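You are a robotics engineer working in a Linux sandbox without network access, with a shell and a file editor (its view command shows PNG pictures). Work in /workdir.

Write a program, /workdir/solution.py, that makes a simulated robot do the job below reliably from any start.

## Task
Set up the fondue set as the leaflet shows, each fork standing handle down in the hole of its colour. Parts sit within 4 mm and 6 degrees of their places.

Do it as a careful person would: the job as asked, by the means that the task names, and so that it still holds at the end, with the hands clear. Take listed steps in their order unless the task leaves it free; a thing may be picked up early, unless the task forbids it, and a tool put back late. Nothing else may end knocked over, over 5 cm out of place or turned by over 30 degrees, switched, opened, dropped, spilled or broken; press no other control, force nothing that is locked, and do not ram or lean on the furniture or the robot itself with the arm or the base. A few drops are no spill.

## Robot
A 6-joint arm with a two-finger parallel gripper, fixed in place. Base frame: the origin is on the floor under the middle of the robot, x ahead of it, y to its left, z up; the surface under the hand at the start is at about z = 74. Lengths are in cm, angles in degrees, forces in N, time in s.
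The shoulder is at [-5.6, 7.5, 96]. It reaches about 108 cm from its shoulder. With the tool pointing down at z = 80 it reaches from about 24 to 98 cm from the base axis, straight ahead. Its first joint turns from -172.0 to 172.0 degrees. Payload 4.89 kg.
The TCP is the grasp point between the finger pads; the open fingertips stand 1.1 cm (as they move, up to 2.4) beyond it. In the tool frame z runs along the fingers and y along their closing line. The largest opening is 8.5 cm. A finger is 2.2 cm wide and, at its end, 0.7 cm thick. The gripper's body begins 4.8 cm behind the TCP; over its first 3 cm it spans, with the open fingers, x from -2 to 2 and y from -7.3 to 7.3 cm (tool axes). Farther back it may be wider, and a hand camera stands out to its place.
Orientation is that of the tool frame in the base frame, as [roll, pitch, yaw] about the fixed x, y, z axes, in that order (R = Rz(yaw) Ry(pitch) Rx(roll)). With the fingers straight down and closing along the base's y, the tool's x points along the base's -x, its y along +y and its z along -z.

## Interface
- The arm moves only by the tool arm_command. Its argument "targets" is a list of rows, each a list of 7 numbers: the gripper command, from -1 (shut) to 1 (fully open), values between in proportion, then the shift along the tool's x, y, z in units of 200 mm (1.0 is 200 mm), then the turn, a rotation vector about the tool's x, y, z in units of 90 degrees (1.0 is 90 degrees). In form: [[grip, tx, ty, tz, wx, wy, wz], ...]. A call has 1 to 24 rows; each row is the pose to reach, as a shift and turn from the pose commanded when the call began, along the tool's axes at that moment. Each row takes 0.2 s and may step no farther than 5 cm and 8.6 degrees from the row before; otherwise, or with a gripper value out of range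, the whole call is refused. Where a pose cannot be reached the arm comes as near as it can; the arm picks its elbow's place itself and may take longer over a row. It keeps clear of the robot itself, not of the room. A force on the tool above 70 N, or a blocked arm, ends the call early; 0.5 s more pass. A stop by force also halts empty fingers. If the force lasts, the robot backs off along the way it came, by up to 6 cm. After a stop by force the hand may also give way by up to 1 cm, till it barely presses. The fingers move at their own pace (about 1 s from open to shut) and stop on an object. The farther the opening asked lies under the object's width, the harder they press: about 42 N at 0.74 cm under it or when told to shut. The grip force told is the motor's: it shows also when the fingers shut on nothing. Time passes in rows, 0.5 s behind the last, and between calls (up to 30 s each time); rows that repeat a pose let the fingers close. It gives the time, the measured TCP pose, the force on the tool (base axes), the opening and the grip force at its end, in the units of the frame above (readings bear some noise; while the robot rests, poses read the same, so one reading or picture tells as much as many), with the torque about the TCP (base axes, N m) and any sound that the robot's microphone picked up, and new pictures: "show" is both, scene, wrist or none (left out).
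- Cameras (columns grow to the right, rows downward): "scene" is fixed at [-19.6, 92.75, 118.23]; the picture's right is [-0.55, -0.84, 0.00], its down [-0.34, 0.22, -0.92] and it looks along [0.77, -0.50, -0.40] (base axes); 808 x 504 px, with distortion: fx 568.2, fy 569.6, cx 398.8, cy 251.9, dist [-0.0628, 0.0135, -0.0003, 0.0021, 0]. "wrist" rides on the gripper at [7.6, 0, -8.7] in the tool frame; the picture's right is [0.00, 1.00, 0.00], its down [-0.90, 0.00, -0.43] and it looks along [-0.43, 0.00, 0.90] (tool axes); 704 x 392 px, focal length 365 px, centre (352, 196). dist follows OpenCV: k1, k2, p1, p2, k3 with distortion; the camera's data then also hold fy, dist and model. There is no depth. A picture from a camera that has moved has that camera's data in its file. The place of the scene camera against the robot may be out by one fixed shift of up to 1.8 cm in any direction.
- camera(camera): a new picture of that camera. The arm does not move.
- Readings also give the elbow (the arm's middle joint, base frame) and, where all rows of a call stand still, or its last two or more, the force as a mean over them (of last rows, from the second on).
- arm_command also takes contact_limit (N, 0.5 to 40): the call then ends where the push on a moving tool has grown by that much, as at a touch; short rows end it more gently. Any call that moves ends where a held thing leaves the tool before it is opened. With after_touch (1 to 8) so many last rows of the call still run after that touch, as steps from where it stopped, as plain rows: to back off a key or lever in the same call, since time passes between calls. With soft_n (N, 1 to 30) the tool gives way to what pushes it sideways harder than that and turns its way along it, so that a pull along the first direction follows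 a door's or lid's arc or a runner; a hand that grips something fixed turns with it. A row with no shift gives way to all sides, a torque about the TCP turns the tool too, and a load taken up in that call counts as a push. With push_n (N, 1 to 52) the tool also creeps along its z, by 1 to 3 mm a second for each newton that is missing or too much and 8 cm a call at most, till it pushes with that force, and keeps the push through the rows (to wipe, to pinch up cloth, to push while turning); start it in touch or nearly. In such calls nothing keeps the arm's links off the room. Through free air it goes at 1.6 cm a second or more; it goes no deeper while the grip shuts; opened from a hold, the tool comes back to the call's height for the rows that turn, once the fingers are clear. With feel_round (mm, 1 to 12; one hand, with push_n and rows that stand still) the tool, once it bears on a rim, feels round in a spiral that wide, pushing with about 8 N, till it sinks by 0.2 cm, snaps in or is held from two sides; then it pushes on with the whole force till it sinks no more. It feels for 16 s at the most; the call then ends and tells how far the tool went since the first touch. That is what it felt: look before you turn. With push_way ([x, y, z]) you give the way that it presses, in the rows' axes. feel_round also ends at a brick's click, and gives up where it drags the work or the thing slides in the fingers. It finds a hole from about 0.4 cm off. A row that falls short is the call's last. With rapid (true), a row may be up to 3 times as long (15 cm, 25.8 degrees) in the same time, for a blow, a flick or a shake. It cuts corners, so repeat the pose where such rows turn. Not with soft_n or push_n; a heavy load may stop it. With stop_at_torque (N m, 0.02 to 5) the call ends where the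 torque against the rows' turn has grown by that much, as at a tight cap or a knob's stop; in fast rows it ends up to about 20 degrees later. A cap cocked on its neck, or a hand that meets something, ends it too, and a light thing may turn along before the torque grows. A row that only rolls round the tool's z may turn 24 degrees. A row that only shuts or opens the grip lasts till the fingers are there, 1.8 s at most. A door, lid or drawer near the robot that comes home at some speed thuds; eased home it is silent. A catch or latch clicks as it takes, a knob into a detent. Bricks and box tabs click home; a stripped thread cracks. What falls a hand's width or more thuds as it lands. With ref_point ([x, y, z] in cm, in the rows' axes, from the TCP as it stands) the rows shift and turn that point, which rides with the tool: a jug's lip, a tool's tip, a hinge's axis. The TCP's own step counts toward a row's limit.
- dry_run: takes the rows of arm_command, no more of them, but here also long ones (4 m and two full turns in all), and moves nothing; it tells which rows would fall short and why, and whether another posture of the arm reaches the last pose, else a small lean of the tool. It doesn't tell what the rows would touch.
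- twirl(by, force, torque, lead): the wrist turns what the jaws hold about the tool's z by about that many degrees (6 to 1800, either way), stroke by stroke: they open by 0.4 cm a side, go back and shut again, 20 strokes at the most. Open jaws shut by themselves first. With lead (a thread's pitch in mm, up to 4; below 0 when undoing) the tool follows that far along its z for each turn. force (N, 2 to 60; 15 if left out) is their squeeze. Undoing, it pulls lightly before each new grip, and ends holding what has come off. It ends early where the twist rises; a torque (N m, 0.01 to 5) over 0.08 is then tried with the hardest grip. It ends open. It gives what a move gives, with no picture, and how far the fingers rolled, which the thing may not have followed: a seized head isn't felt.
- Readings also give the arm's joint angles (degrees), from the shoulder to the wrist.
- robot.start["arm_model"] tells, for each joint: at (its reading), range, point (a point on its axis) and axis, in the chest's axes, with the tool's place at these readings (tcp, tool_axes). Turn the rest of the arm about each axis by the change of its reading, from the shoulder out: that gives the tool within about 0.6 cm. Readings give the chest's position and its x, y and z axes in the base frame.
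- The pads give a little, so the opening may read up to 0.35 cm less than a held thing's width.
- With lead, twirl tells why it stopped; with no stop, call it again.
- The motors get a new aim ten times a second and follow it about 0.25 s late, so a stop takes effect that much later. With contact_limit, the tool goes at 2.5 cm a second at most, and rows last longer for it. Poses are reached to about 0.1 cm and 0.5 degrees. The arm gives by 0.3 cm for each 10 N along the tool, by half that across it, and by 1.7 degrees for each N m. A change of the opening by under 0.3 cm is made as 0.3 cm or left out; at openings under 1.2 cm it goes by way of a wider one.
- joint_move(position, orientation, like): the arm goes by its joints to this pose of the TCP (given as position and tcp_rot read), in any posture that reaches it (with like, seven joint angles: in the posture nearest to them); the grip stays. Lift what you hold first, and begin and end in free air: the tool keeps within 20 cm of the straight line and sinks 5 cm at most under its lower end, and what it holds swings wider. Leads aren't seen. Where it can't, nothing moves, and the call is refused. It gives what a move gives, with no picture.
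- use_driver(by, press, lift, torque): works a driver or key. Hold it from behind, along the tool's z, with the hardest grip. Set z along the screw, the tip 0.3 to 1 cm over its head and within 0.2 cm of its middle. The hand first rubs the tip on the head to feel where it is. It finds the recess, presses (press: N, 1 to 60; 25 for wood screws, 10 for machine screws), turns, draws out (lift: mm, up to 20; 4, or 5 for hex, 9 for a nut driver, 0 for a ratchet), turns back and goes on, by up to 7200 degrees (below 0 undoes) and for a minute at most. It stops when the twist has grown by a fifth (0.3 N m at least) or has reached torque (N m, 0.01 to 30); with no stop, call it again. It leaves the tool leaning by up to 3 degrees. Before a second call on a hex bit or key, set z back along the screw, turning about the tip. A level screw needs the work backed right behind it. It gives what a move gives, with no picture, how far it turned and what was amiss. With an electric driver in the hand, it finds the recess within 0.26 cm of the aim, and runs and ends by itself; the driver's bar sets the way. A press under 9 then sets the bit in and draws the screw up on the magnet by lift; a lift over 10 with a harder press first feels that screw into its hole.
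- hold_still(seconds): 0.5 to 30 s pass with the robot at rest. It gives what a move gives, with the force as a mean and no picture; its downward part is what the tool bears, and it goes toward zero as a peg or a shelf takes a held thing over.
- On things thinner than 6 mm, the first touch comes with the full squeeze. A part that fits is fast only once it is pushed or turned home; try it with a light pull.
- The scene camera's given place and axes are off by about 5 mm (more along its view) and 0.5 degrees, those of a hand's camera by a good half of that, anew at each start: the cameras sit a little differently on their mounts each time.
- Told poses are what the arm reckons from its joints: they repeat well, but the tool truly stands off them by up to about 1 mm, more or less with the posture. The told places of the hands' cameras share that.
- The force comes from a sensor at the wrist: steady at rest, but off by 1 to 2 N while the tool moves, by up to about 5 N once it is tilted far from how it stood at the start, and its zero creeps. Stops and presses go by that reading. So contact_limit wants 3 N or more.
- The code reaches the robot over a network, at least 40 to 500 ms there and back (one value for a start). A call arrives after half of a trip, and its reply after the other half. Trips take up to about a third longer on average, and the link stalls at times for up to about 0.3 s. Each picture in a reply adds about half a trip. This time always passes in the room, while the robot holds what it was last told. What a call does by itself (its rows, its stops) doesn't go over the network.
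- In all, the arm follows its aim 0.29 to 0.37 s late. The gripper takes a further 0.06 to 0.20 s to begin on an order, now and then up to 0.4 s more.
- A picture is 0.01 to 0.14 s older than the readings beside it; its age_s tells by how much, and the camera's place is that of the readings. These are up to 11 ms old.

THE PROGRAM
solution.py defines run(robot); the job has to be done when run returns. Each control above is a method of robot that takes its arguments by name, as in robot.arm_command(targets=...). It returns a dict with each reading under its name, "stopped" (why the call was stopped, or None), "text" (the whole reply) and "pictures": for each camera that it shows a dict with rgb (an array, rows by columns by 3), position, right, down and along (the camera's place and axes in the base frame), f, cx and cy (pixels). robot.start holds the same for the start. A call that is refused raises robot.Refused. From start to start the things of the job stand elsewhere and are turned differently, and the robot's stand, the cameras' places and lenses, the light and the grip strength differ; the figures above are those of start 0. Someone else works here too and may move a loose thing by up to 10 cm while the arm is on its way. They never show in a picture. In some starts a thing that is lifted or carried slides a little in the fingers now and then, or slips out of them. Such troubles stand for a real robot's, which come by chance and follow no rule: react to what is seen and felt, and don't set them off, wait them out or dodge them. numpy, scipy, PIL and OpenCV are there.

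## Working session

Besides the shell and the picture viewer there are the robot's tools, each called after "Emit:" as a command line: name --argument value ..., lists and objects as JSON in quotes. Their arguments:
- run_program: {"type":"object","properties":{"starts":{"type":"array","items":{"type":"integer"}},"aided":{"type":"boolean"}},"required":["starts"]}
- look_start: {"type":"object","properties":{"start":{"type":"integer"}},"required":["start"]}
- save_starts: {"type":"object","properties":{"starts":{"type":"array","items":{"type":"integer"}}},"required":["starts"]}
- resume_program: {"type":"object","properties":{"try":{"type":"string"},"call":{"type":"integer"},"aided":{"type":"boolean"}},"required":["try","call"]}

Start 0 reads:
time: 0.0
position: [25.77, 55.43, 101.71]
tcp_rot: [-180.0, 0.0, -180.0]
force: [0.0, 0.0, 0.0]
torque: [0.0, 0.0, 0.0]
opening: 8.51
finger_force: 0.1
joint angles: [57.2, 13.3, 0.0, 93.7, 107.0, 90.0, 57.2]
elbow: [10.69, 8.59, 137.4]
chest position: [0.01, 0.01, 95.99]
chest axes: [[1.0, 0.0, 0.0], [0.0, 1.0, 0.0], [0.0, 0.0, 1.0]]
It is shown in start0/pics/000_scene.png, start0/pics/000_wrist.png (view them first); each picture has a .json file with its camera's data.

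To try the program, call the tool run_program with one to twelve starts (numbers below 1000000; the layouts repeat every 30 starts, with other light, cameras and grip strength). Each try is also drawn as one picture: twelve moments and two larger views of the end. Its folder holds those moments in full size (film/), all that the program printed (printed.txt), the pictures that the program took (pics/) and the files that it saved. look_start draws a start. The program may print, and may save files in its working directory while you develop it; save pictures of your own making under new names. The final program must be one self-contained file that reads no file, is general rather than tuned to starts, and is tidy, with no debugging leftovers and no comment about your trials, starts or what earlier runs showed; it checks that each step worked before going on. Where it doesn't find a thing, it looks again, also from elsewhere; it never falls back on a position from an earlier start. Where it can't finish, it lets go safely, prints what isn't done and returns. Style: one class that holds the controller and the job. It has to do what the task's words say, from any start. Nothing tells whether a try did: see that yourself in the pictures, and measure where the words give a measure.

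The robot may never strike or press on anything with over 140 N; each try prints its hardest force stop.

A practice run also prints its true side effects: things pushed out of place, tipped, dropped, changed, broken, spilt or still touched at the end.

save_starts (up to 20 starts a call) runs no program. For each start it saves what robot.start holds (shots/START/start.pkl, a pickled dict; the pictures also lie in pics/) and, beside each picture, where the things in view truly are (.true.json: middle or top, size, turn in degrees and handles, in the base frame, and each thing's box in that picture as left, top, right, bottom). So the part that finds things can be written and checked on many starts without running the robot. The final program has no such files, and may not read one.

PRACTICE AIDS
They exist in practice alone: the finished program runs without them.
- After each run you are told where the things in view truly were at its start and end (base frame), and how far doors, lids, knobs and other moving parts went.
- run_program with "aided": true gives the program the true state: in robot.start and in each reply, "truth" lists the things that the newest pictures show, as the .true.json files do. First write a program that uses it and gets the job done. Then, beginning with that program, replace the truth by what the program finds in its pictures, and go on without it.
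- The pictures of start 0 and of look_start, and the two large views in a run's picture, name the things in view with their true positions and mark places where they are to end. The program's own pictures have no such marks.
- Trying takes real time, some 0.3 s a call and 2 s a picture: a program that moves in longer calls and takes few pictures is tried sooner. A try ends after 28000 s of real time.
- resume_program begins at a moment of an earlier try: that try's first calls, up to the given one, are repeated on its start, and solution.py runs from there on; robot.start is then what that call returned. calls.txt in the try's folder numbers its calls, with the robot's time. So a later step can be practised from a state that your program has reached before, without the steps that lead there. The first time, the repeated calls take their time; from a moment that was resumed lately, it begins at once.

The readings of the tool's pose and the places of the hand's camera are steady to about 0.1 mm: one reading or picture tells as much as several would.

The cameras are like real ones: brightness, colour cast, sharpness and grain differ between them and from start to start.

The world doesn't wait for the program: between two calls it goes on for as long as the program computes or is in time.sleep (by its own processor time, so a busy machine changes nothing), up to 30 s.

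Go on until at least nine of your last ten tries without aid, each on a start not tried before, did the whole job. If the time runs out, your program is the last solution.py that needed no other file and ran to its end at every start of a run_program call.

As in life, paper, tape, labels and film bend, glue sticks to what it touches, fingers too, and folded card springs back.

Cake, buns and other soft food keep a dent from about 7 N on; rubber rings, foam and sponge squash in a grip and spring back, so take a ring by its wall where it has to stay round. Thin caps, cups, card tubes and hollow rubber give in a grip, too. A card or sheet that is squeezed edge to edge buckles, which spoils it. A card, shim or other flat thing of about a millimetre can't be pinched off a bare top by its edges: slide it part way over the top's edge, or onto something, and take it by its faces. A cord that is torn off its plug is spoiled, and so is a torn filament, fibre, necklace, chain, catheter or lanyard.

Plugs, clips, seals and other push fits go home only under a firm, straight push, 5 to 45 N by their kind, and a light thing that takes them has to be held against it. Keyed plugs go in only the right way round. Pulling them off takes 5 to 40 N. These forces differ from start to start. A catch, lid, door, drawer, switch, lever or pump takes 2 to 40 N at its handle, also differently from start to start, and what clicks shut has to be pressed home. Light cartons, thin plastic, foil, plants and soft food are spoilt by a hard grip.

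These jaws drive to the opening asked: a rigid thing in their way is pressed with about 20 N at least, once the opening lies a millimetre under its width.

```bash
cd /workdir; ls -laR . | head -50; cat start0/pics/*.json; nproc; free -g; python3 -c "import cv2, scipy, numpy; print(cv2.__version__, scipy.__version__, numpy.__version__)"
```

```text
.:
total 16
drwxr-xr-x  4 agent agent 4096 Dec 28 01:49 .
drwxr-xr-x 22 root  root  4096 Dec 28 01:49 ..
drwxr-xr-x  2 agent agent 4096 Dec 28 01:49 pics
drwxr-xr-x  3 agent agent 4096 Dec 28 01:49 start0

./pics:
total 8
drwxr-xr-x 2 agent agent 4096 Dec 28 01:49 .
drwxr-xr-x 4 agent agent 4096 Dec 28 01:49 ..

./start0:
total 12
drwxr-xr-x 3 agent agent 4096 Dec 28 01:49 .
drwxr-xr-x 4 agent agent 4096 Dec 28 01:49 ..
drwxr-xr-x 2 agent agent 4096 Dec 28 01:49 pics

./start0/pics:
total 976
drwxr-xr-x 2 agent agent   4096 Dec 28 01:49 .
drwxr-xr-x 3 agent agent   4096 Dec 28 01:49 ..
-rw-r--r-- 1 agent agent    275 Jan  1  1970 000_scene.json
-rw-r--r-- 1 agent agent 600992 Jan  1  1970 000_scene.png
-rw-r--r-- 1 agent agent    193 Jan  1  1970 000_wrist.json
-rw-r--r-- 1 agent agent 380846 Jan  1  1970 000_wrist.png
{"position": [-19.6, 92.75, 118.23], "right": [-0.5488, -0.8359, 0.0], "down": [-0.3367, 0.221, -0.9153], "along": [0.7651, -0.5024, -0.4028], "f": 568.2, "cx": 398.8, "cy": 251.9, "fy": 569.6, "dist": [-0.0628, 0.0135, -0.0003, 0.0021, 0], "model": "radial", "age_s": 0.047}{"position": [18.05, 55.42, 110.37], "right": [0.0007, 1.0, 0.0022], "down": [0.9025, -0.0015, 0.4307], "along": [0.4307, 0.0017, -0.9025], "f": 365.1, "cx": 352.0, "cy": 196.0, "age_s": 0.039}2
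               total        used        free      shared  buff/cache   available
Mem:               3           0           3           0           0           3
Swap:              0           0           0
4.12.0 1.16.1 2.3.5
```

View /workdir/start0/pics/000_scene.png

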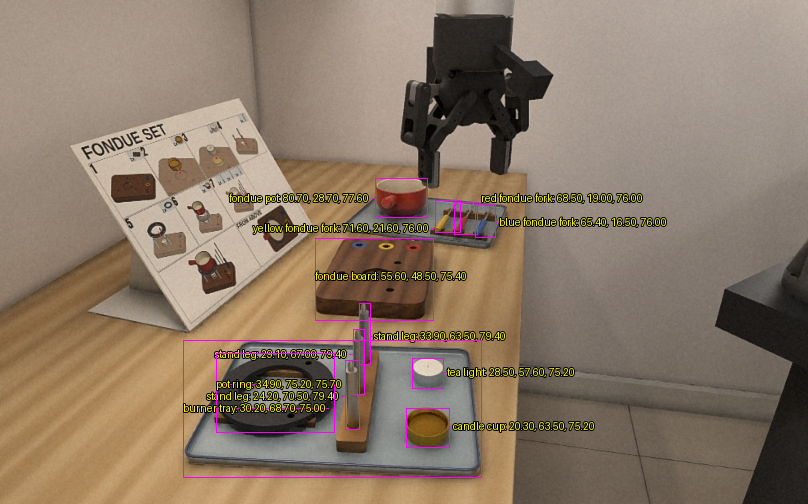

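View /workdir/start0/pics/000_wrist.png

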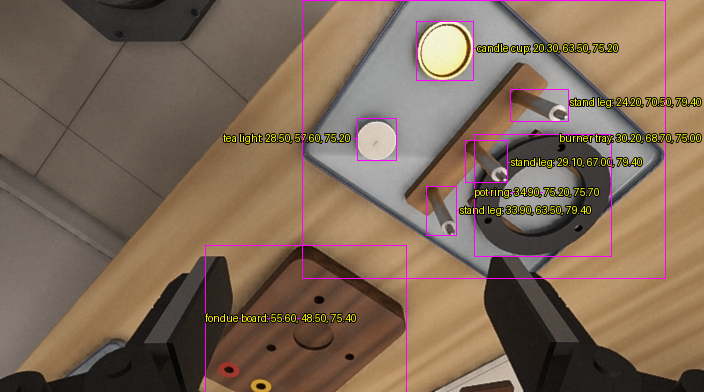

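Emit:
save_starts --starts '[0,1,2,3,4,5,6,7,8,9,10,11,12,13,14,15,16,17,18,19]'

```text
shots/0: start.pkl, pics/000_scene.true.json, pics/000_wrist.true.json
shots/1: start.pkl, pics/000_scene.true.json, pics/000_wrist.true.json
shots/2: start.pkl, pics/000_scene.true.json, pics/000_wrist.true.json
shots/3: start.pkl, pics/000_scene.true.json, pics/000_wrist.true.json
shots/4: start.pkl, pics/000_scene.true.json, pics/000_wrist.true.json
shots/5: start.pkl, pics/000_scene.true.json, pics/000_wrist.true.json
shots/6: start.pkl, pics/000_scene.true.json, pics/000_wrist.true.json
shots/7: start.pkl, pics/000_scene.true.json, pics/000_wrist.true.json
shots/8: start.pkl, pics/000_scene.true.json, pics/000_wrist.true.json
shots/9: start.pkl, pics/000_scene.true.json, pics/000_wrist.true.json
shots/10: start.pkl, pics/000_scene.true.json, pics/000_wrist.true.json
shots/11: start.pkl, pics/000_scene.true.json, pics/000_wrist.true.json
shots/12: start.pkl, pics/000_scene.true.json, pics/000_wrist.true.json
shots/13: start.pkl, pics/000_scene.true.json, pics/000_wrist.true.json
shots/14: start.pkl, pics/000_scene.true.json, pics/000_wrist.true.json
shots/15: start.pkl, pics/000_scene.true.json, pics/000_wrist.true.json
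shots/16: start.pkl, pics/000_scene.true.json, pics/000_wrist.true.json
shots/17: start.pkl, pics/000_scene.true.json, pics/000_wrist.true.json
shots/18: start.pkl, pics/000_scene.true.json, pics/000_wrist.true.json
shots/19: start.pkl, pics/000_scene.true.json, pics/000_wrist.true.json
```

```bash
cd /workdir; python3 -c "
from PIL import Image
im=Image.open('start0/pics/000_scene.png').crop((60,90,330,340)).resize((1350,1250),Image.LANCZOS); im.save('/tmp/leaf.png')"
```

```text
(no output)
```

Emit:
save_starts --starts '[20,21,22,23,24,25,26,27,28,29]'

```text
shots/20: start.pkl, pics/000_scene.true.json, pics/000_wrist.true.json
shots/21: start.pkl, pics/000_scene.true.json, pics/000_wrist.true.json
shots/22: start.pkl, pics/000_scene.true.json, pics/000_wrist.true.json
shots/23: start.pkl, pics/000_scene.true.json, pics/000_wrist.true.json
shots/24: start.pkl, pics/000_scene.true.json, pics/000_wrist.true.json
shots/25: start.pkl, pics/000_scene.true.json, pics/000_wrist.true.json
shots/26: start.pkl, pics/000_scene.true.json, pics/000_wrist.true.json
shots/27: start.pkl, pics/000_scene.true.json, pics/000_wrist.true.json
shots/28: start.pkl, pics/000_scene.true.json, pics/000_wrist.true.json
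shots/29: start.pkl, pics/000_scene.true.json, pics/000_wrist.true.json
```

View /tmp/leaf.png

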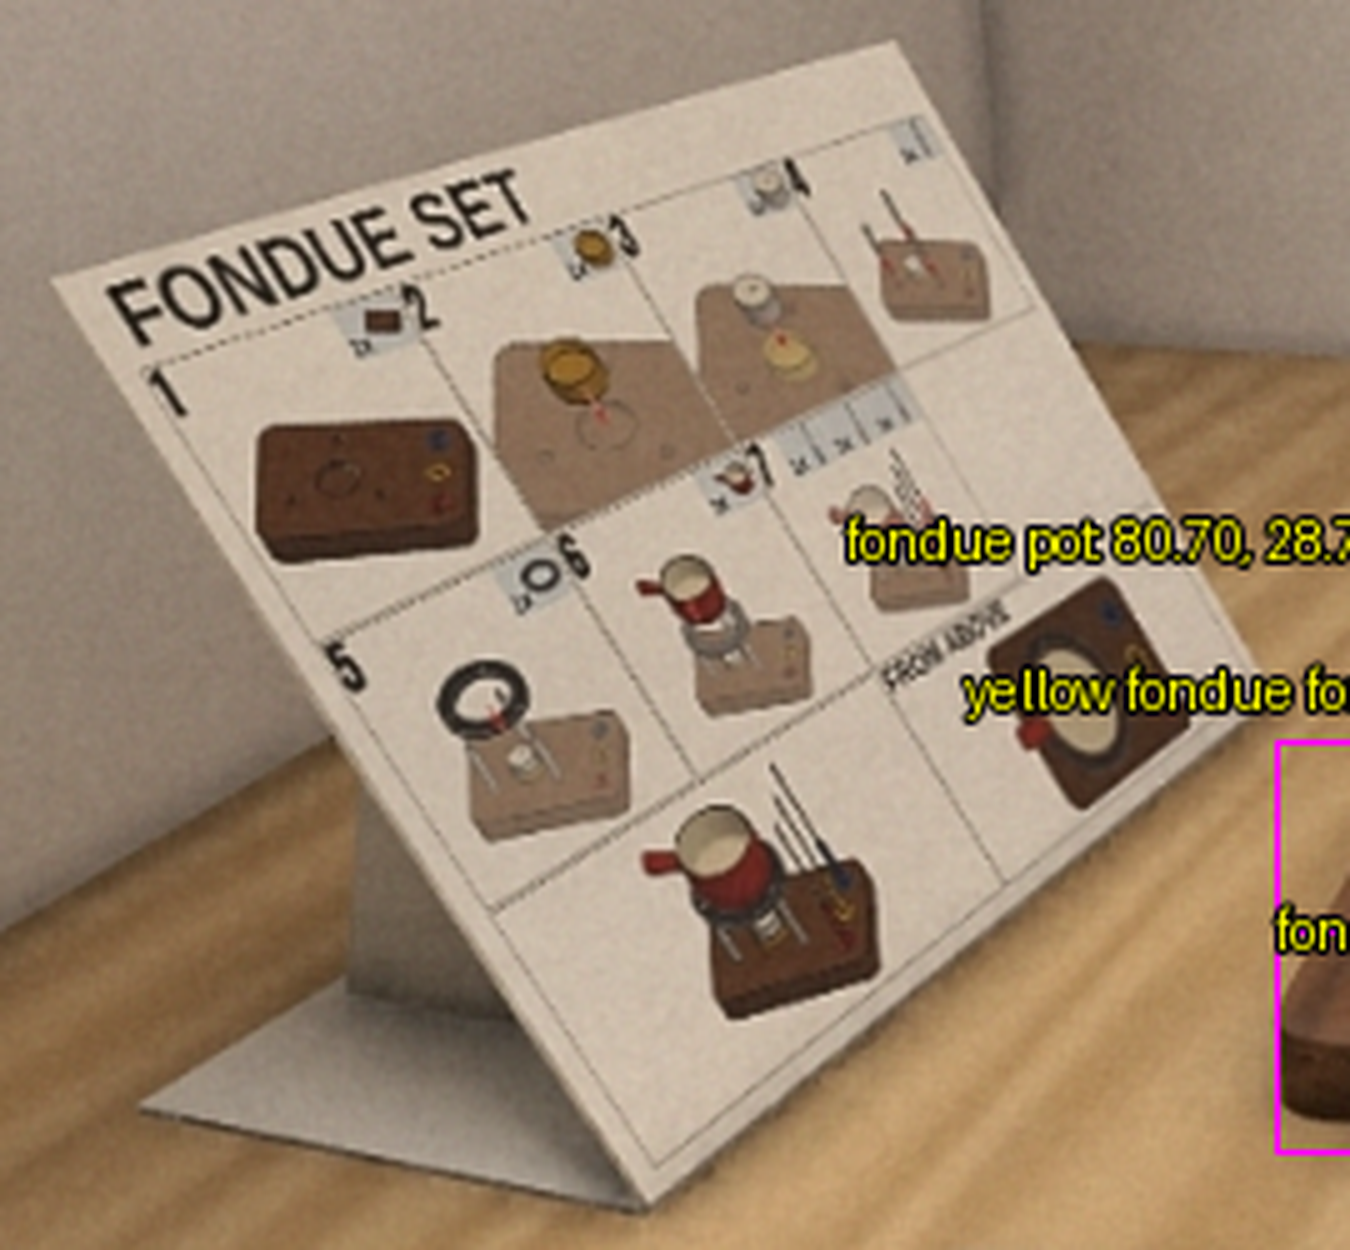

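```bash
cd /workdir; ls -R shots/0; cat shots/0/pics/*.true.json; python3 -c "
import pickle
d=pickle.load(open('shots/0/start.pkl','rb'))
for k,v in d.items():
    if k=='pictures':
        for c in v: print(c,{kk:(vv if kk!='rgb' else vv.shape) for kk,vv in v[c].items()})
    else: print(k,v)
"
```

```text
shots/0:
pics
start.pkl

shots/0/pics:
000_scene.json
000_scene.png
000_scene.true.json
000_wrist.json
000_wrist.png
000_wrist.true.json
{"time_s": 0.0, "things": [{"name": "fondue board", "centre": [55.6, 48.5, 75.4], "size": [24.0, 17.0, 2.8], "yaw": -39.0, "tilt": 0, "foot_top_z": [74.0, 76.8], "box": [315, 238, 433, 320]}, {"name": "stand leg", "centre": [24.2, 70.5, 79.4], "size": [1.2, 1.2, 10.0], "yaw": -36.0, "tilt": 0, "foot_top_z": [74.4, 84.4], "box": [345, 360, 359, 429]}, {"name": "stand leg", "centre": [29.1, 67.0, 79.4], "size": [1.2, 1.2, 10.0], "yaw": -36.0, "tilt": 0, "foot_top_z": [74.4, 84.4], "box": [353, 329, 364, 394]}, {"name": "stand leg", "centre": [33.9, 63.5, 79.4], "size": [1.2, 1.2, 10.0], "yaw": -36.0, "tilt": 0, "foot_top_z": [74.4, 84.4], "box": [359, 303, 370, 364]}, {"name": "candle cup", "centre": [20.3, 63.5, 75.2], "size": [4.8, 4.8, 1.6], "yaw": -36.0, "tilt": 0, "foot_top_z": [74.4, 76.0], "box": [406, 408, 449, 447]}, {"name": "tea light", "centre": [28.5, 57.6, 75.2], "size": [3.8, 3.8, 1.7], "yaw": -36.0, "tilt": 0, "foot_top_z": [74.4, 76.1], "box": [412, 358, 443, 388]}, {"name": "pot ring", "centre": [34.9, 75.2, 75.7], "size": [13.8, 13.8, 0.8], "yaw": -36.0, "tilt": 0, "foot_top_z": [75.3, 76.1], "box": [216, 353, 334, 432]}, {"name": "fondue pot", "centre": [80.7, 28.7, 77.6], "size": [16.2, 11.4, 6.4], "yaw": -51.0, "tilt": 0, "foot_top_z": [74.4, 80.8], "box": [375, 178, 427, 217]}, {"name": "red fondue fork", "centre":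 [68.5, 19.0, 76.0], "size": [1.1, 1.1, 19.2], "yaw": 131.0, "tilt": 90, "foot_top_z": [75.4, 76.6], "box": [454, 202, 477, 234]}, {"name": "yellow fondue fork", "centre": [71.6, 21.6, 76.0], "size": [1.1, 1.1, 19.2], "yaw": 131.0, "tilt": 90, "foot_top_z": [75.4, 76.6], "box": [435, 200, 460, 232]}, {"name": "blue fondue fork", "centre": [65.4, 16.5, 76.0], "size": [1.1, 1.1, 19.2], "yaw": 131.0, "tilt": 90, "foot_top_z": [75.4, 76.6], "box": [475, 204, 495, 237]}, {"name": "burner tray", "centre": [30.2, 68.7, 75.0], "size": [22.0, 31.0, 2.0], "yaw": -36.0, "tilt": 0, "foot_top_z": [74.0, 76.0], "box": [183, 340, 481, 477]}]}{"time_s": 0.0, "things": [{"name": "fondue board", "centre": [55.6, 48.5, 75.4], "size": [24.0, 17.0, 2.8], "yaw": -39.0, "tilt": 0, "foot_top_z": [74.0, 76.8], "box": [205, 245, 406, 392]}, {"name": "stand leg", "centre": [24.2, 70.5, 79.4], "size": [1.2, 1.2, 10.0], "yaw": -36.0, "tilt": 0, "foot_top_z": [74.4, 84.4], "box": [510, 89, 568, 121]}, {"name": "stand leg", "centre": [29.1, 67.0, 79.4], "size": [1.2, 1.2, 10.0], "yaw": -36.0, "tilt": 0, "foot_top_z": [74.4, 84.4], "box": [465, 140, 507, 182]}, {"name": "stand leg", "centre": [33.9, 63.5, 79.4], "size": [1.2, 1.2, 10.0], "yaw": -36.0, "tilt": 0, "foot_top_z": [74.4, 84.4], "box": [426, 186, 456, 235]}, {"name": "candle cup", "centre": [20.3, 63.5, 75.2], "size": [4.8, 4.8, 1.6], "yaw": -36.0, "tilt": 0, "foot_top_z": [74.4, 76.0], "box": [416, 21, 473, 80]}, {"name": "tea light", "centre": [28.5, 57.6, 75.2], "size": [3.8, 3.8, 1.7], "yaw": -36.0, "tilt": 0, "foot_top_z": [74.4, 76.1], "box": [357, 118, 396, 160]}, {"name": "pot ring", "centre": [34.9, 75.2, 75.7], "size": [13.8, 13.8, 0.8], "yaw": -36.0, "tilt": 0, "foot_top_z": [75.3, 76.1], "box": [474, 134, 611, 256]}, {"name": "fondue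 pot", "centre": [80.7, 28.7, 77.6], "size": [16.2, 11.4, 6.4], "yaw": -51.0, "tilt": 0, "foot_top_z": [74.4, 80.8]}, {"name": "red fondue fork", "centre": [68.5, 19.0, 76.0], "size": [1.1, 1.1, 19.2], "yaw": 131.0, "tilt": 90, "foot_top_z": [75.4, 76.6]}, {"name": "yellow fondue fork", "centre": [71.6, 21.6, 76.0], "size": [1.1, 1.1, 19.2], "yaw": 131.0, "tilt": 90, "foot_top_z": [75.4, 76.6]}, {"name": "blue fondue fork", "centre": [65.4, 16.5, 76.0], "size": [1.1, 1.1, 19.2], "yaw": 131.0, "tilt": 90, "foot_top_z": [75.4, 76.6]}, {"name": "burner tray", "centre": [30.2, 68.7, 75.0], "size": [22.0, 31.0, 2.0], "yaw": -36.0, "tilt": 0, "foot_top_z": [74.0, 76.0], "box": [302, 0, 665, 278]}]}stopped None
text time: 0.0
position: [25.77, 55.43, 101.71]
tcp_rot: [-180.0, 0.0, -180.0]
force: [0.0, 0.0, 0.0]
torque: [0.0, 0.0, 0.0]
opening: 8.51
finger_force: 0.1
joint angles: [57.2, 13.3, 0.0, 93.7, 107.0, 90.0, 57.2]
elbow: [10.69, 8.59, 137.4]
chest position: [0.01, 0.01, 95.99]
chest axes: [[1.0, 0.0, 0.0], [0.0, 1.0, 0.0], [0.0, 0.0, 1.0]]
time 0.0
position [25.77, 55.43, 101.71]
tcp_rot [-180.0, 0.0, -180.0]
force [0.0, 0.0, 0.0]
torque [0.0, 0.0, 0.0]
opening 8.51
finger_force 0.1
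joint angles [57.2, 13.3, 0.0, 93.7, 107.0, 90.0, 57.2]
elbow [10.69, 8.59, 137.4]
chest position [0.01, 0.01, 95.99]
chest axes [[1.0, 0.0, 0.0], [0.0, 1.0, 0.0], [0.0, 0.0, 1.0]]
scene {'position': array([-19.6 ,  92.75, 118.23]), 'right': array([-0.5488, -0.8359,  0.    ]), 'down': array([-0.3367,  0.221 , -0.9153]), 'along': array([ 0.7651, -0.5024, -0.4028]), 'f': 568.2, 'cx': 398.8, 'cy': 251.9, 'fy': 569.6, 'dist': array([-0.0628,  0.0135, -0.0003,  0.0021,  0.    ]), 'model': 'radial', 'age_s': 0.047, 'rgb': (504, 808, 3)}
wrist {'position': array([ 18.05,  55.42, 110.37]), 'right': array([7.0e-04, 1.0e+00, 2.2e-03]), 'down': array([ 0.9025, -0.0015,  0.4307]), 'along': array([ 0.4307,  0.0017, -0.9025]), 'f': 365.1, 'cx': 352.0, 'cy': 196.0, 'age_s': 0.039, 'rgb': (392, 704, 3)}
arm_model {'at': [57.18, 13.33, 0.0, 93.66, 107.0, 89.96, 57.2], 'range': [[-170.0, 170.0], [-95.0, 112.0], [0.0, 0.0], [2.0, 164.0], [-66.0, 273.0], [-170.0, 170.0], [-175.0, 175.0]], 'point': [[6.0, 0.0, 0.0], [-5.6, 7.48, 0.0], [-5.6, 7.48, 0.0], [10.72, 8.61, 41.36], [31.04, 40.12, 29.9], [20.37, 47.0, 29.9], [25.78, 55.41, 19.91]], 'axis': [[0.0, 0.0, 1.0], [-0.8404, 0.542, 0.0], [0.0, 0.0, 0.0], [-0.8404, 0.542, 0.0], [0.8404, -0.542, 0.0], [-0.542, -0.8404, -0.0003], [-0.0004, 0.0006, -1.0]], 'slides': [False, False, False, False, False, False, False], 'tcp': [25.78, 55.42, 5.7], 'tool_axes': [[-1.0, 0.0003, 0.0004], [0.0003, 1.0, 0.0006], [-0.0004, 0.0006, -1.0]]}
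```

```bash
cd /workdir; python3 -c "
import pickle,json,numpy as np,cv2
for g in range(5):
    ims=[]
    for s in range(g*6,g*6+6):
        d=pickle.load(open(f'shots/{s}/start.pkl','rb'))
        a=d['pictures']['scene']['rgb']; a=cv2.resize(a,(640,400),interpolation=cv2.INTER_AREA).copy()
        cv2.putText(a,str(s),(5,25),0,1,(255,255,0),2)
        ims.append(a)
    m=np.vstack([np.hstack(ims[i:i+2]) for i in (0,2,4)])
    cv2.imwrite(f'/tmp/sc{g}.png',m[:,:,::-1])
for s in range(30):
    d=pickle.load(open(f'shots/{s}/start.pkl','rb'))
    t=json.load(open(f'shots/{s}/pics/000_scene.true.json'))['things']
    print(s,d['position'],d['tcp_rot'],d['chest position'],d['pictures']['scene']['position'],d['joint angles'])
    for o in t: print('    ',o['name'],o['centre'],o['size'],o['yaw'],o['tilt'],o['foot_top_z'])
" > /tmp/all.txt; grep -v '^    ' /tmp/all.txt; head -42 /tmp/all.txt
```

```text
0 [25.77, 55.43, 101.71] [-180.0, 0.0, -180.0] [0.01, 0.01, 95.99] [-19.6   92.75 118.23] [57.2, 13.3, 0.0, 93.7, 107.0, 90.0, 57.2]
1 [-6.64, 62.46, 105.16] [179.9, 0.0, -180.0] [0.01, 0.02, 96.02] [-51.16  78.92 107.7 ] [89.3, 18.8, 0.0, 81.3, 100.2, 90.0, 89.3]
2 [41.68, 27.68, 102.7] [-180.0, -0.1, 180.0] [0.01, -0.01, 95.99] [-40.49 129.09 119.99] [20.5, -5.9, 0.0, 112.8, 106.8, 89.9, 20.5]
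3 [29.48, 37.76, 108.99] [180.0, 0.0, 180.0] [-0.0, 0.01, 96.0] [-37.93  64.99 106.15] [40.6, -8.8, 0.0, 105.8, 97.0, 90.0, 40.5]
4 [12.09, 51.27, 106.0] [180.0, 0.0, -179.9] [0.01, 0.02, 95.98] [ -4.66 103.9  123.87] [68.2, 2.1, 0.0, 100.1, 102.1, 90.0, 68.1]
5 [11.31, 51.87, 108.39] [-180.0, 0.0, 180.0] [0.01, 0.01, 95.99] [-50.62  29.96 106.96] [69.3, 2.2, 0.0, 96.4, 98.6, 90.0, 69.2]
6 [31.6, 51.6, 105.61] [-179.9, 0.0, 179.9] [-0.0, 0.0, 96.0] [ -5.11  95.84 117.47] [50.2, 10.4, 0.0, 91.3, 101.6, 90.0, 50.2]
7 [25.03, 38.1, 104.94] [180.0, 0.0, -179.9] [0.03, 0.02, 96.0] [-47.11  46.41 122.85] [45.1, -10.6, 0.0, 113.3, 102.7, 90.0, 45.0]
8 [41.25, 39.03, 104.73] [180.0, 0.0, 179.9] [-0.0, 0.01, 95.96] [-30.25  52.28 127.09] [33.2, 3.8, 0.0, 100.2, 103.9, 90.0, 33.2]
9 [24.3, 37.46, 108.2] [180.0, 0.0, -180.0] [0.0, 0.02, 95.99] [-25.85  86.4  113.22] [45.2, -12.8, 0.0, 110.2, 97.4, 90.0, 45.2]
10 [26.76, 56.11, 98.96] [180.0, 0.0, -180.0] [0.02, -0.01, 96.0] [ 31.24 -43.74 118.21] [56.7, 15.8, 0.0, 94.6, 110.4, 90.0, 56.7]
11 [27.41, 51.81, 105.43] [-179.9, 0.1, 180.0] [0.01, 0.0, 95.97] [-54.24  93.39 128.43] [53.8, 8.4, 0.0, 94.0, 102.3, 90.1, 53.8]
12 [49.69, 36.19, 108.77] [-180.0, 0.0, -180.0] [0.0, -0.0, 96.0] [-35.17  60.47 129.06] [26.0, 8.4, 0.0, 89.0, 97.5, 90.0, 26.0]
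13 [4.23, 53.4, 102.51] [-179.9, 0.0, 180.0] [0.01, 0.02, 95.99] [-17.87  96.32 125.18] [77.4, 5.9, 0.0, 101.3, 107.1, 90.1, 77.4]
14 [51.03, 34.12, 108.74] [180.0, 0.0, -180.0] [-0.02, -0.01, 96.0] [-28.67  94.59 121.67] [23.4, 8.1, 0.0, 89.4, 97.6, 90.0, 23.4]
15 [24.76, 41.1, 106.23] [179.9, 0.2, -180.0] [0.02, 0.01, 96.01] [-70.89  71.99 111.39] [48.2, -7.2, 0.0, 108.6, 101.6, 90.1, 48.3]
16 [40.71, 49.15, 102.82] [180.0, 0.0, -180.0] [0.02, -0.01, 96.02] [-32.53  71.73 127.21] [41.9, 14.7, 0.0, 90.2, 104.9, 90.0, 41.9]
17 [18.32, 60.21, 104.67] [-180.0, 0.0, 180.0] [0.01, 0.0, 96.01] [-41.46  70.16 108.41] [65.8, 15.8, 0.0, 85.9, 101.8, 90.0, 65.8]
18 [55.1, 10.1, 100.06] [180.0, 0.0, -180.0] [0.01, 0.01, 96.0] [-57.17  82.19 139.91] [-3.9, 2.4, 0.0, 108.9, 111.2, 90.0, -3.9]
19 [23.1, 58.65, 108.44] [-179.9, 0.0, 180.0] [0.0, -0.0, 96.0] [-47.24  55.32 112.93] [61.1, 14.6, 0.0, 81.9, 96.4, 90.1, 61.1]
20 [59.98, 3.59, 104.46] [179.9, 0.0, 179.8] [0.01, -0.0, 96.0] [-43.35  47.23 109.11] [-10.6, 5.9, 0.0, 98.3, 104.2, 89.9, -10.4]
21 [10.96, 56.99, 98.96] [-179.9, 0.0, 179.8] [0.02, -0.0, 96.0] [ 44.14 -41.02 115.16] [71.5, 12.4, 0.0, 99.0, 111.3, 90.0, 71.6]
22 [0.91, 64.42, 100.25] [180.0, 0.0, 180.0] [-0.01, 0.01, 96.01] [-72.07  69.11 141.72] [82.5, 21.5, 0.0, 84.9, 106.4, 90.0, 82.5]
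0 [25.77, 55.43, 101.71] [-180.0, 0.0, -180.0] [0.01, 0.01, 95.99] [-19.6   92.75 118.23] [57.2, 13.3, 0.0, 93.7, 107.0, 90.0, 57.2]
     fondue board [55.6, 48.5, 75.4] [24.0, 17.0, 2.8] -39.0 0 [74.0, 76.8]
     stand leg [24.2, 70.5, 79.4] [1.2, 1.2, 10.0] -36.0 0 [74.4, 84.4]
     stand leg [29.1, 67.0, 79.4] [1.2, 1.2, 10.0] -36.0 0 [74.4, 84.4]
     stand leg [33.9, 63.5, 79.4] [1.2, 1.2, 10.0] -36.0 0 [74.4, 84.4]
     candle cup [20.3, 63.5, 75.2] [4.8, 4.8, 1.6] -36.0 0 [74.4, 76.0]
     tea light [28.5, 57.6, 75.2] [3.8, 3.8, 1.7] -36.0 0 [74.4, 76.1]
     pot ring [34.9, 75.2, 75.7] [13.8, 13.8, 0.8] -36.0 0 [75.3, 76.1]
     fondue pot [80.7, 28.7, 77.6] [16.2, 11.4, 6.4] -51.0 0 [74.4, 80.8]
     red fondue fork [68.5, 19.0, 76.0] [1.1, 1.1, 19.2] 131.0 90 [75.4, 76.6]
     yellow fondue fork [71.6, 21.6, 76.0] [1.1, 1.1, 19.2] 131.0 90 [75.4, 76.6]
     blue fondue fork [65.4, 16.5, 76.0] [1.1, 1.1, 19.2] 131.0 90 [75.4, 76.6]
     burner tray [30.2, 68.7, 75.0] [22.0, 31.0, 2.0] -36.0 0 [74.0, 76.0]
1 [-6.64, 62.46, 105.16] [179.9, 0.0, -180.0] [0.01, 0.02, 96.02] [-51.16  78.92 107.7 ] [89.3, 18.8, 0.0, 81.3, 100.2, 90.0, 89.3]
     fondue board [33.8, 50.0, 75.4] [24.0, 17.0, 2.8] -41.0 0 [74.0, 76.8]
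     stand leg [2.9, 71.8, 79.4] [1.2, 1.2, 10.0] -36.0 0 [74.4, 84.4]
     stand leg [7.8, 68.3, 79.4] [1.2, 1.2, 10.0] -36.0 0 [74.4, 84.4]
     stand leg [12.7, 64.8, 79.4] [1.2, 1.2, 10.0] -36.0 0 [74.4, 84.4]
     candle cup [-0.9, 64.7, 75.2] [4.8, 4.8, 1.6] -36.0 0 [74.4, 76.0]
     tea light [7.2, 58.9, 75.2] [3.8, 3.8, 1.7] -36.0 0 [74.4, 76.1]
     pot ring [13.7, 76.4, 75.7] [13.8, 13.8, 0.8] -36.0 0 [75.3, 76.1]
     fondue pot [60.3, 28.2, 77.6] [16.2, 11.4, 6.4] -63.0 0 [74.4, 80.8]
     red fondue fork [46.4, 21.3, 76.0] [1.1, 1.1, 19.2] 119.0 90 [75.4, 76.6]
     yellow fondue fork [50.0, 23.2, 76.0] [1.1, 1.1, 19.2] 119.0 90 [75.4, 76.6]
     blue fondue fork [42.8, 19.5, 76.0] [1.1, 1.1, 19.2] 119.0 90 [75.4, 76.6]
     burner tray [9.0, 69.9, 75.0] [22.0, 31.0, 2.0] -36.0 0 [74.0, 76.0]
2 [41.68, 27.68, 102.7] [-180.0, -0.1, 180.0] [0.01, -0.01, 95.99] [-40.49 129.09 119.99] [20.5, -5.9, 0.0, 112.8, 106.8, 89.9, 20.5]
     fondue board [55.0, 56.5, 75.4] [24.0, 17.0, 2.8] -40.0 0 [74.0, 76.8]
     stand leg [26.4, 79.7, 79.4] [1.2, 1.2, 10.0] -53.0 0 [74.4, 84.4]
     stand leg [30.0, 74.9, 79.4] [1.2, 1.2, 10.0] -53.0 0 [74.4, 84.4]
     stand leg [33.6, 70.2, 79.4] [1.2, 1.2, 10.0] -53.0 0 [74.4, 84.4]
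     candle cup [20.6, 74.1, 75.2] [4.8, 4.8, 1.6] -53.0 0 [74.4, 76.0]
     tea light [26.7, 66.1, 75.2] [3.8, 3.8, 1.7] -53.0 0 [74.4, 76.1]
     pot ring [37.9, 81.0, 75.7] [13.8, 13.8, 0.8] -53.0 0 [75.3, 76.1]
     fondue pot [83.2, 35.4, 77.6] [16.2, 11.4, 6.4] -56.0 0 [74.4, 80.8]
     red fondue fork [70.3, 26.9, 76.0] [1.1, 1.1, 19.2] 126.0 90 [75.4, 76.6]
     yellow fondue fork [73.6, 29.2, 76.0] [1.1, 1.1, 19.2] 126.0 90 [75.4, 76.6]
     blue fondue fork [67.0, 24.7, 76.0] [1.1, 1.1, 19.2] 126.0 90 [75.4, 76.6]
3 [29.48, 37.76, 108.99] [180.0, 0.0, 180.0] [-0.0, 0.01, 96.0] [-37.93  64.99 106.15] [40.6, -8.8, 0.0, 105.8, 97.0, 90.0, 40.5]
     fondue board [50.8, 45.2, 75.4] [24.0, 17.0, 2.8] -58.0 0 [74.0, 76.8]
     stand leg [20.1, 67.1, 79.4] [1.2, 1.2, 10.0] -32.0 0 [74.4, 84.4]
     stand leg [25.2, 64.0, 79.4] [1.2, 1.2, 10.0] -32.0 0 [74.4, 84.4]Traceback (most recent call last):
  File "<string>", line 16, in <module>
    for o in t: print('    ',o['name'],o['centre'],o['size'],o['yaw'],o['tilt'],o['foot_top_z'])
                                                   ~^^^^^^^^
KeyError: 'size'
```

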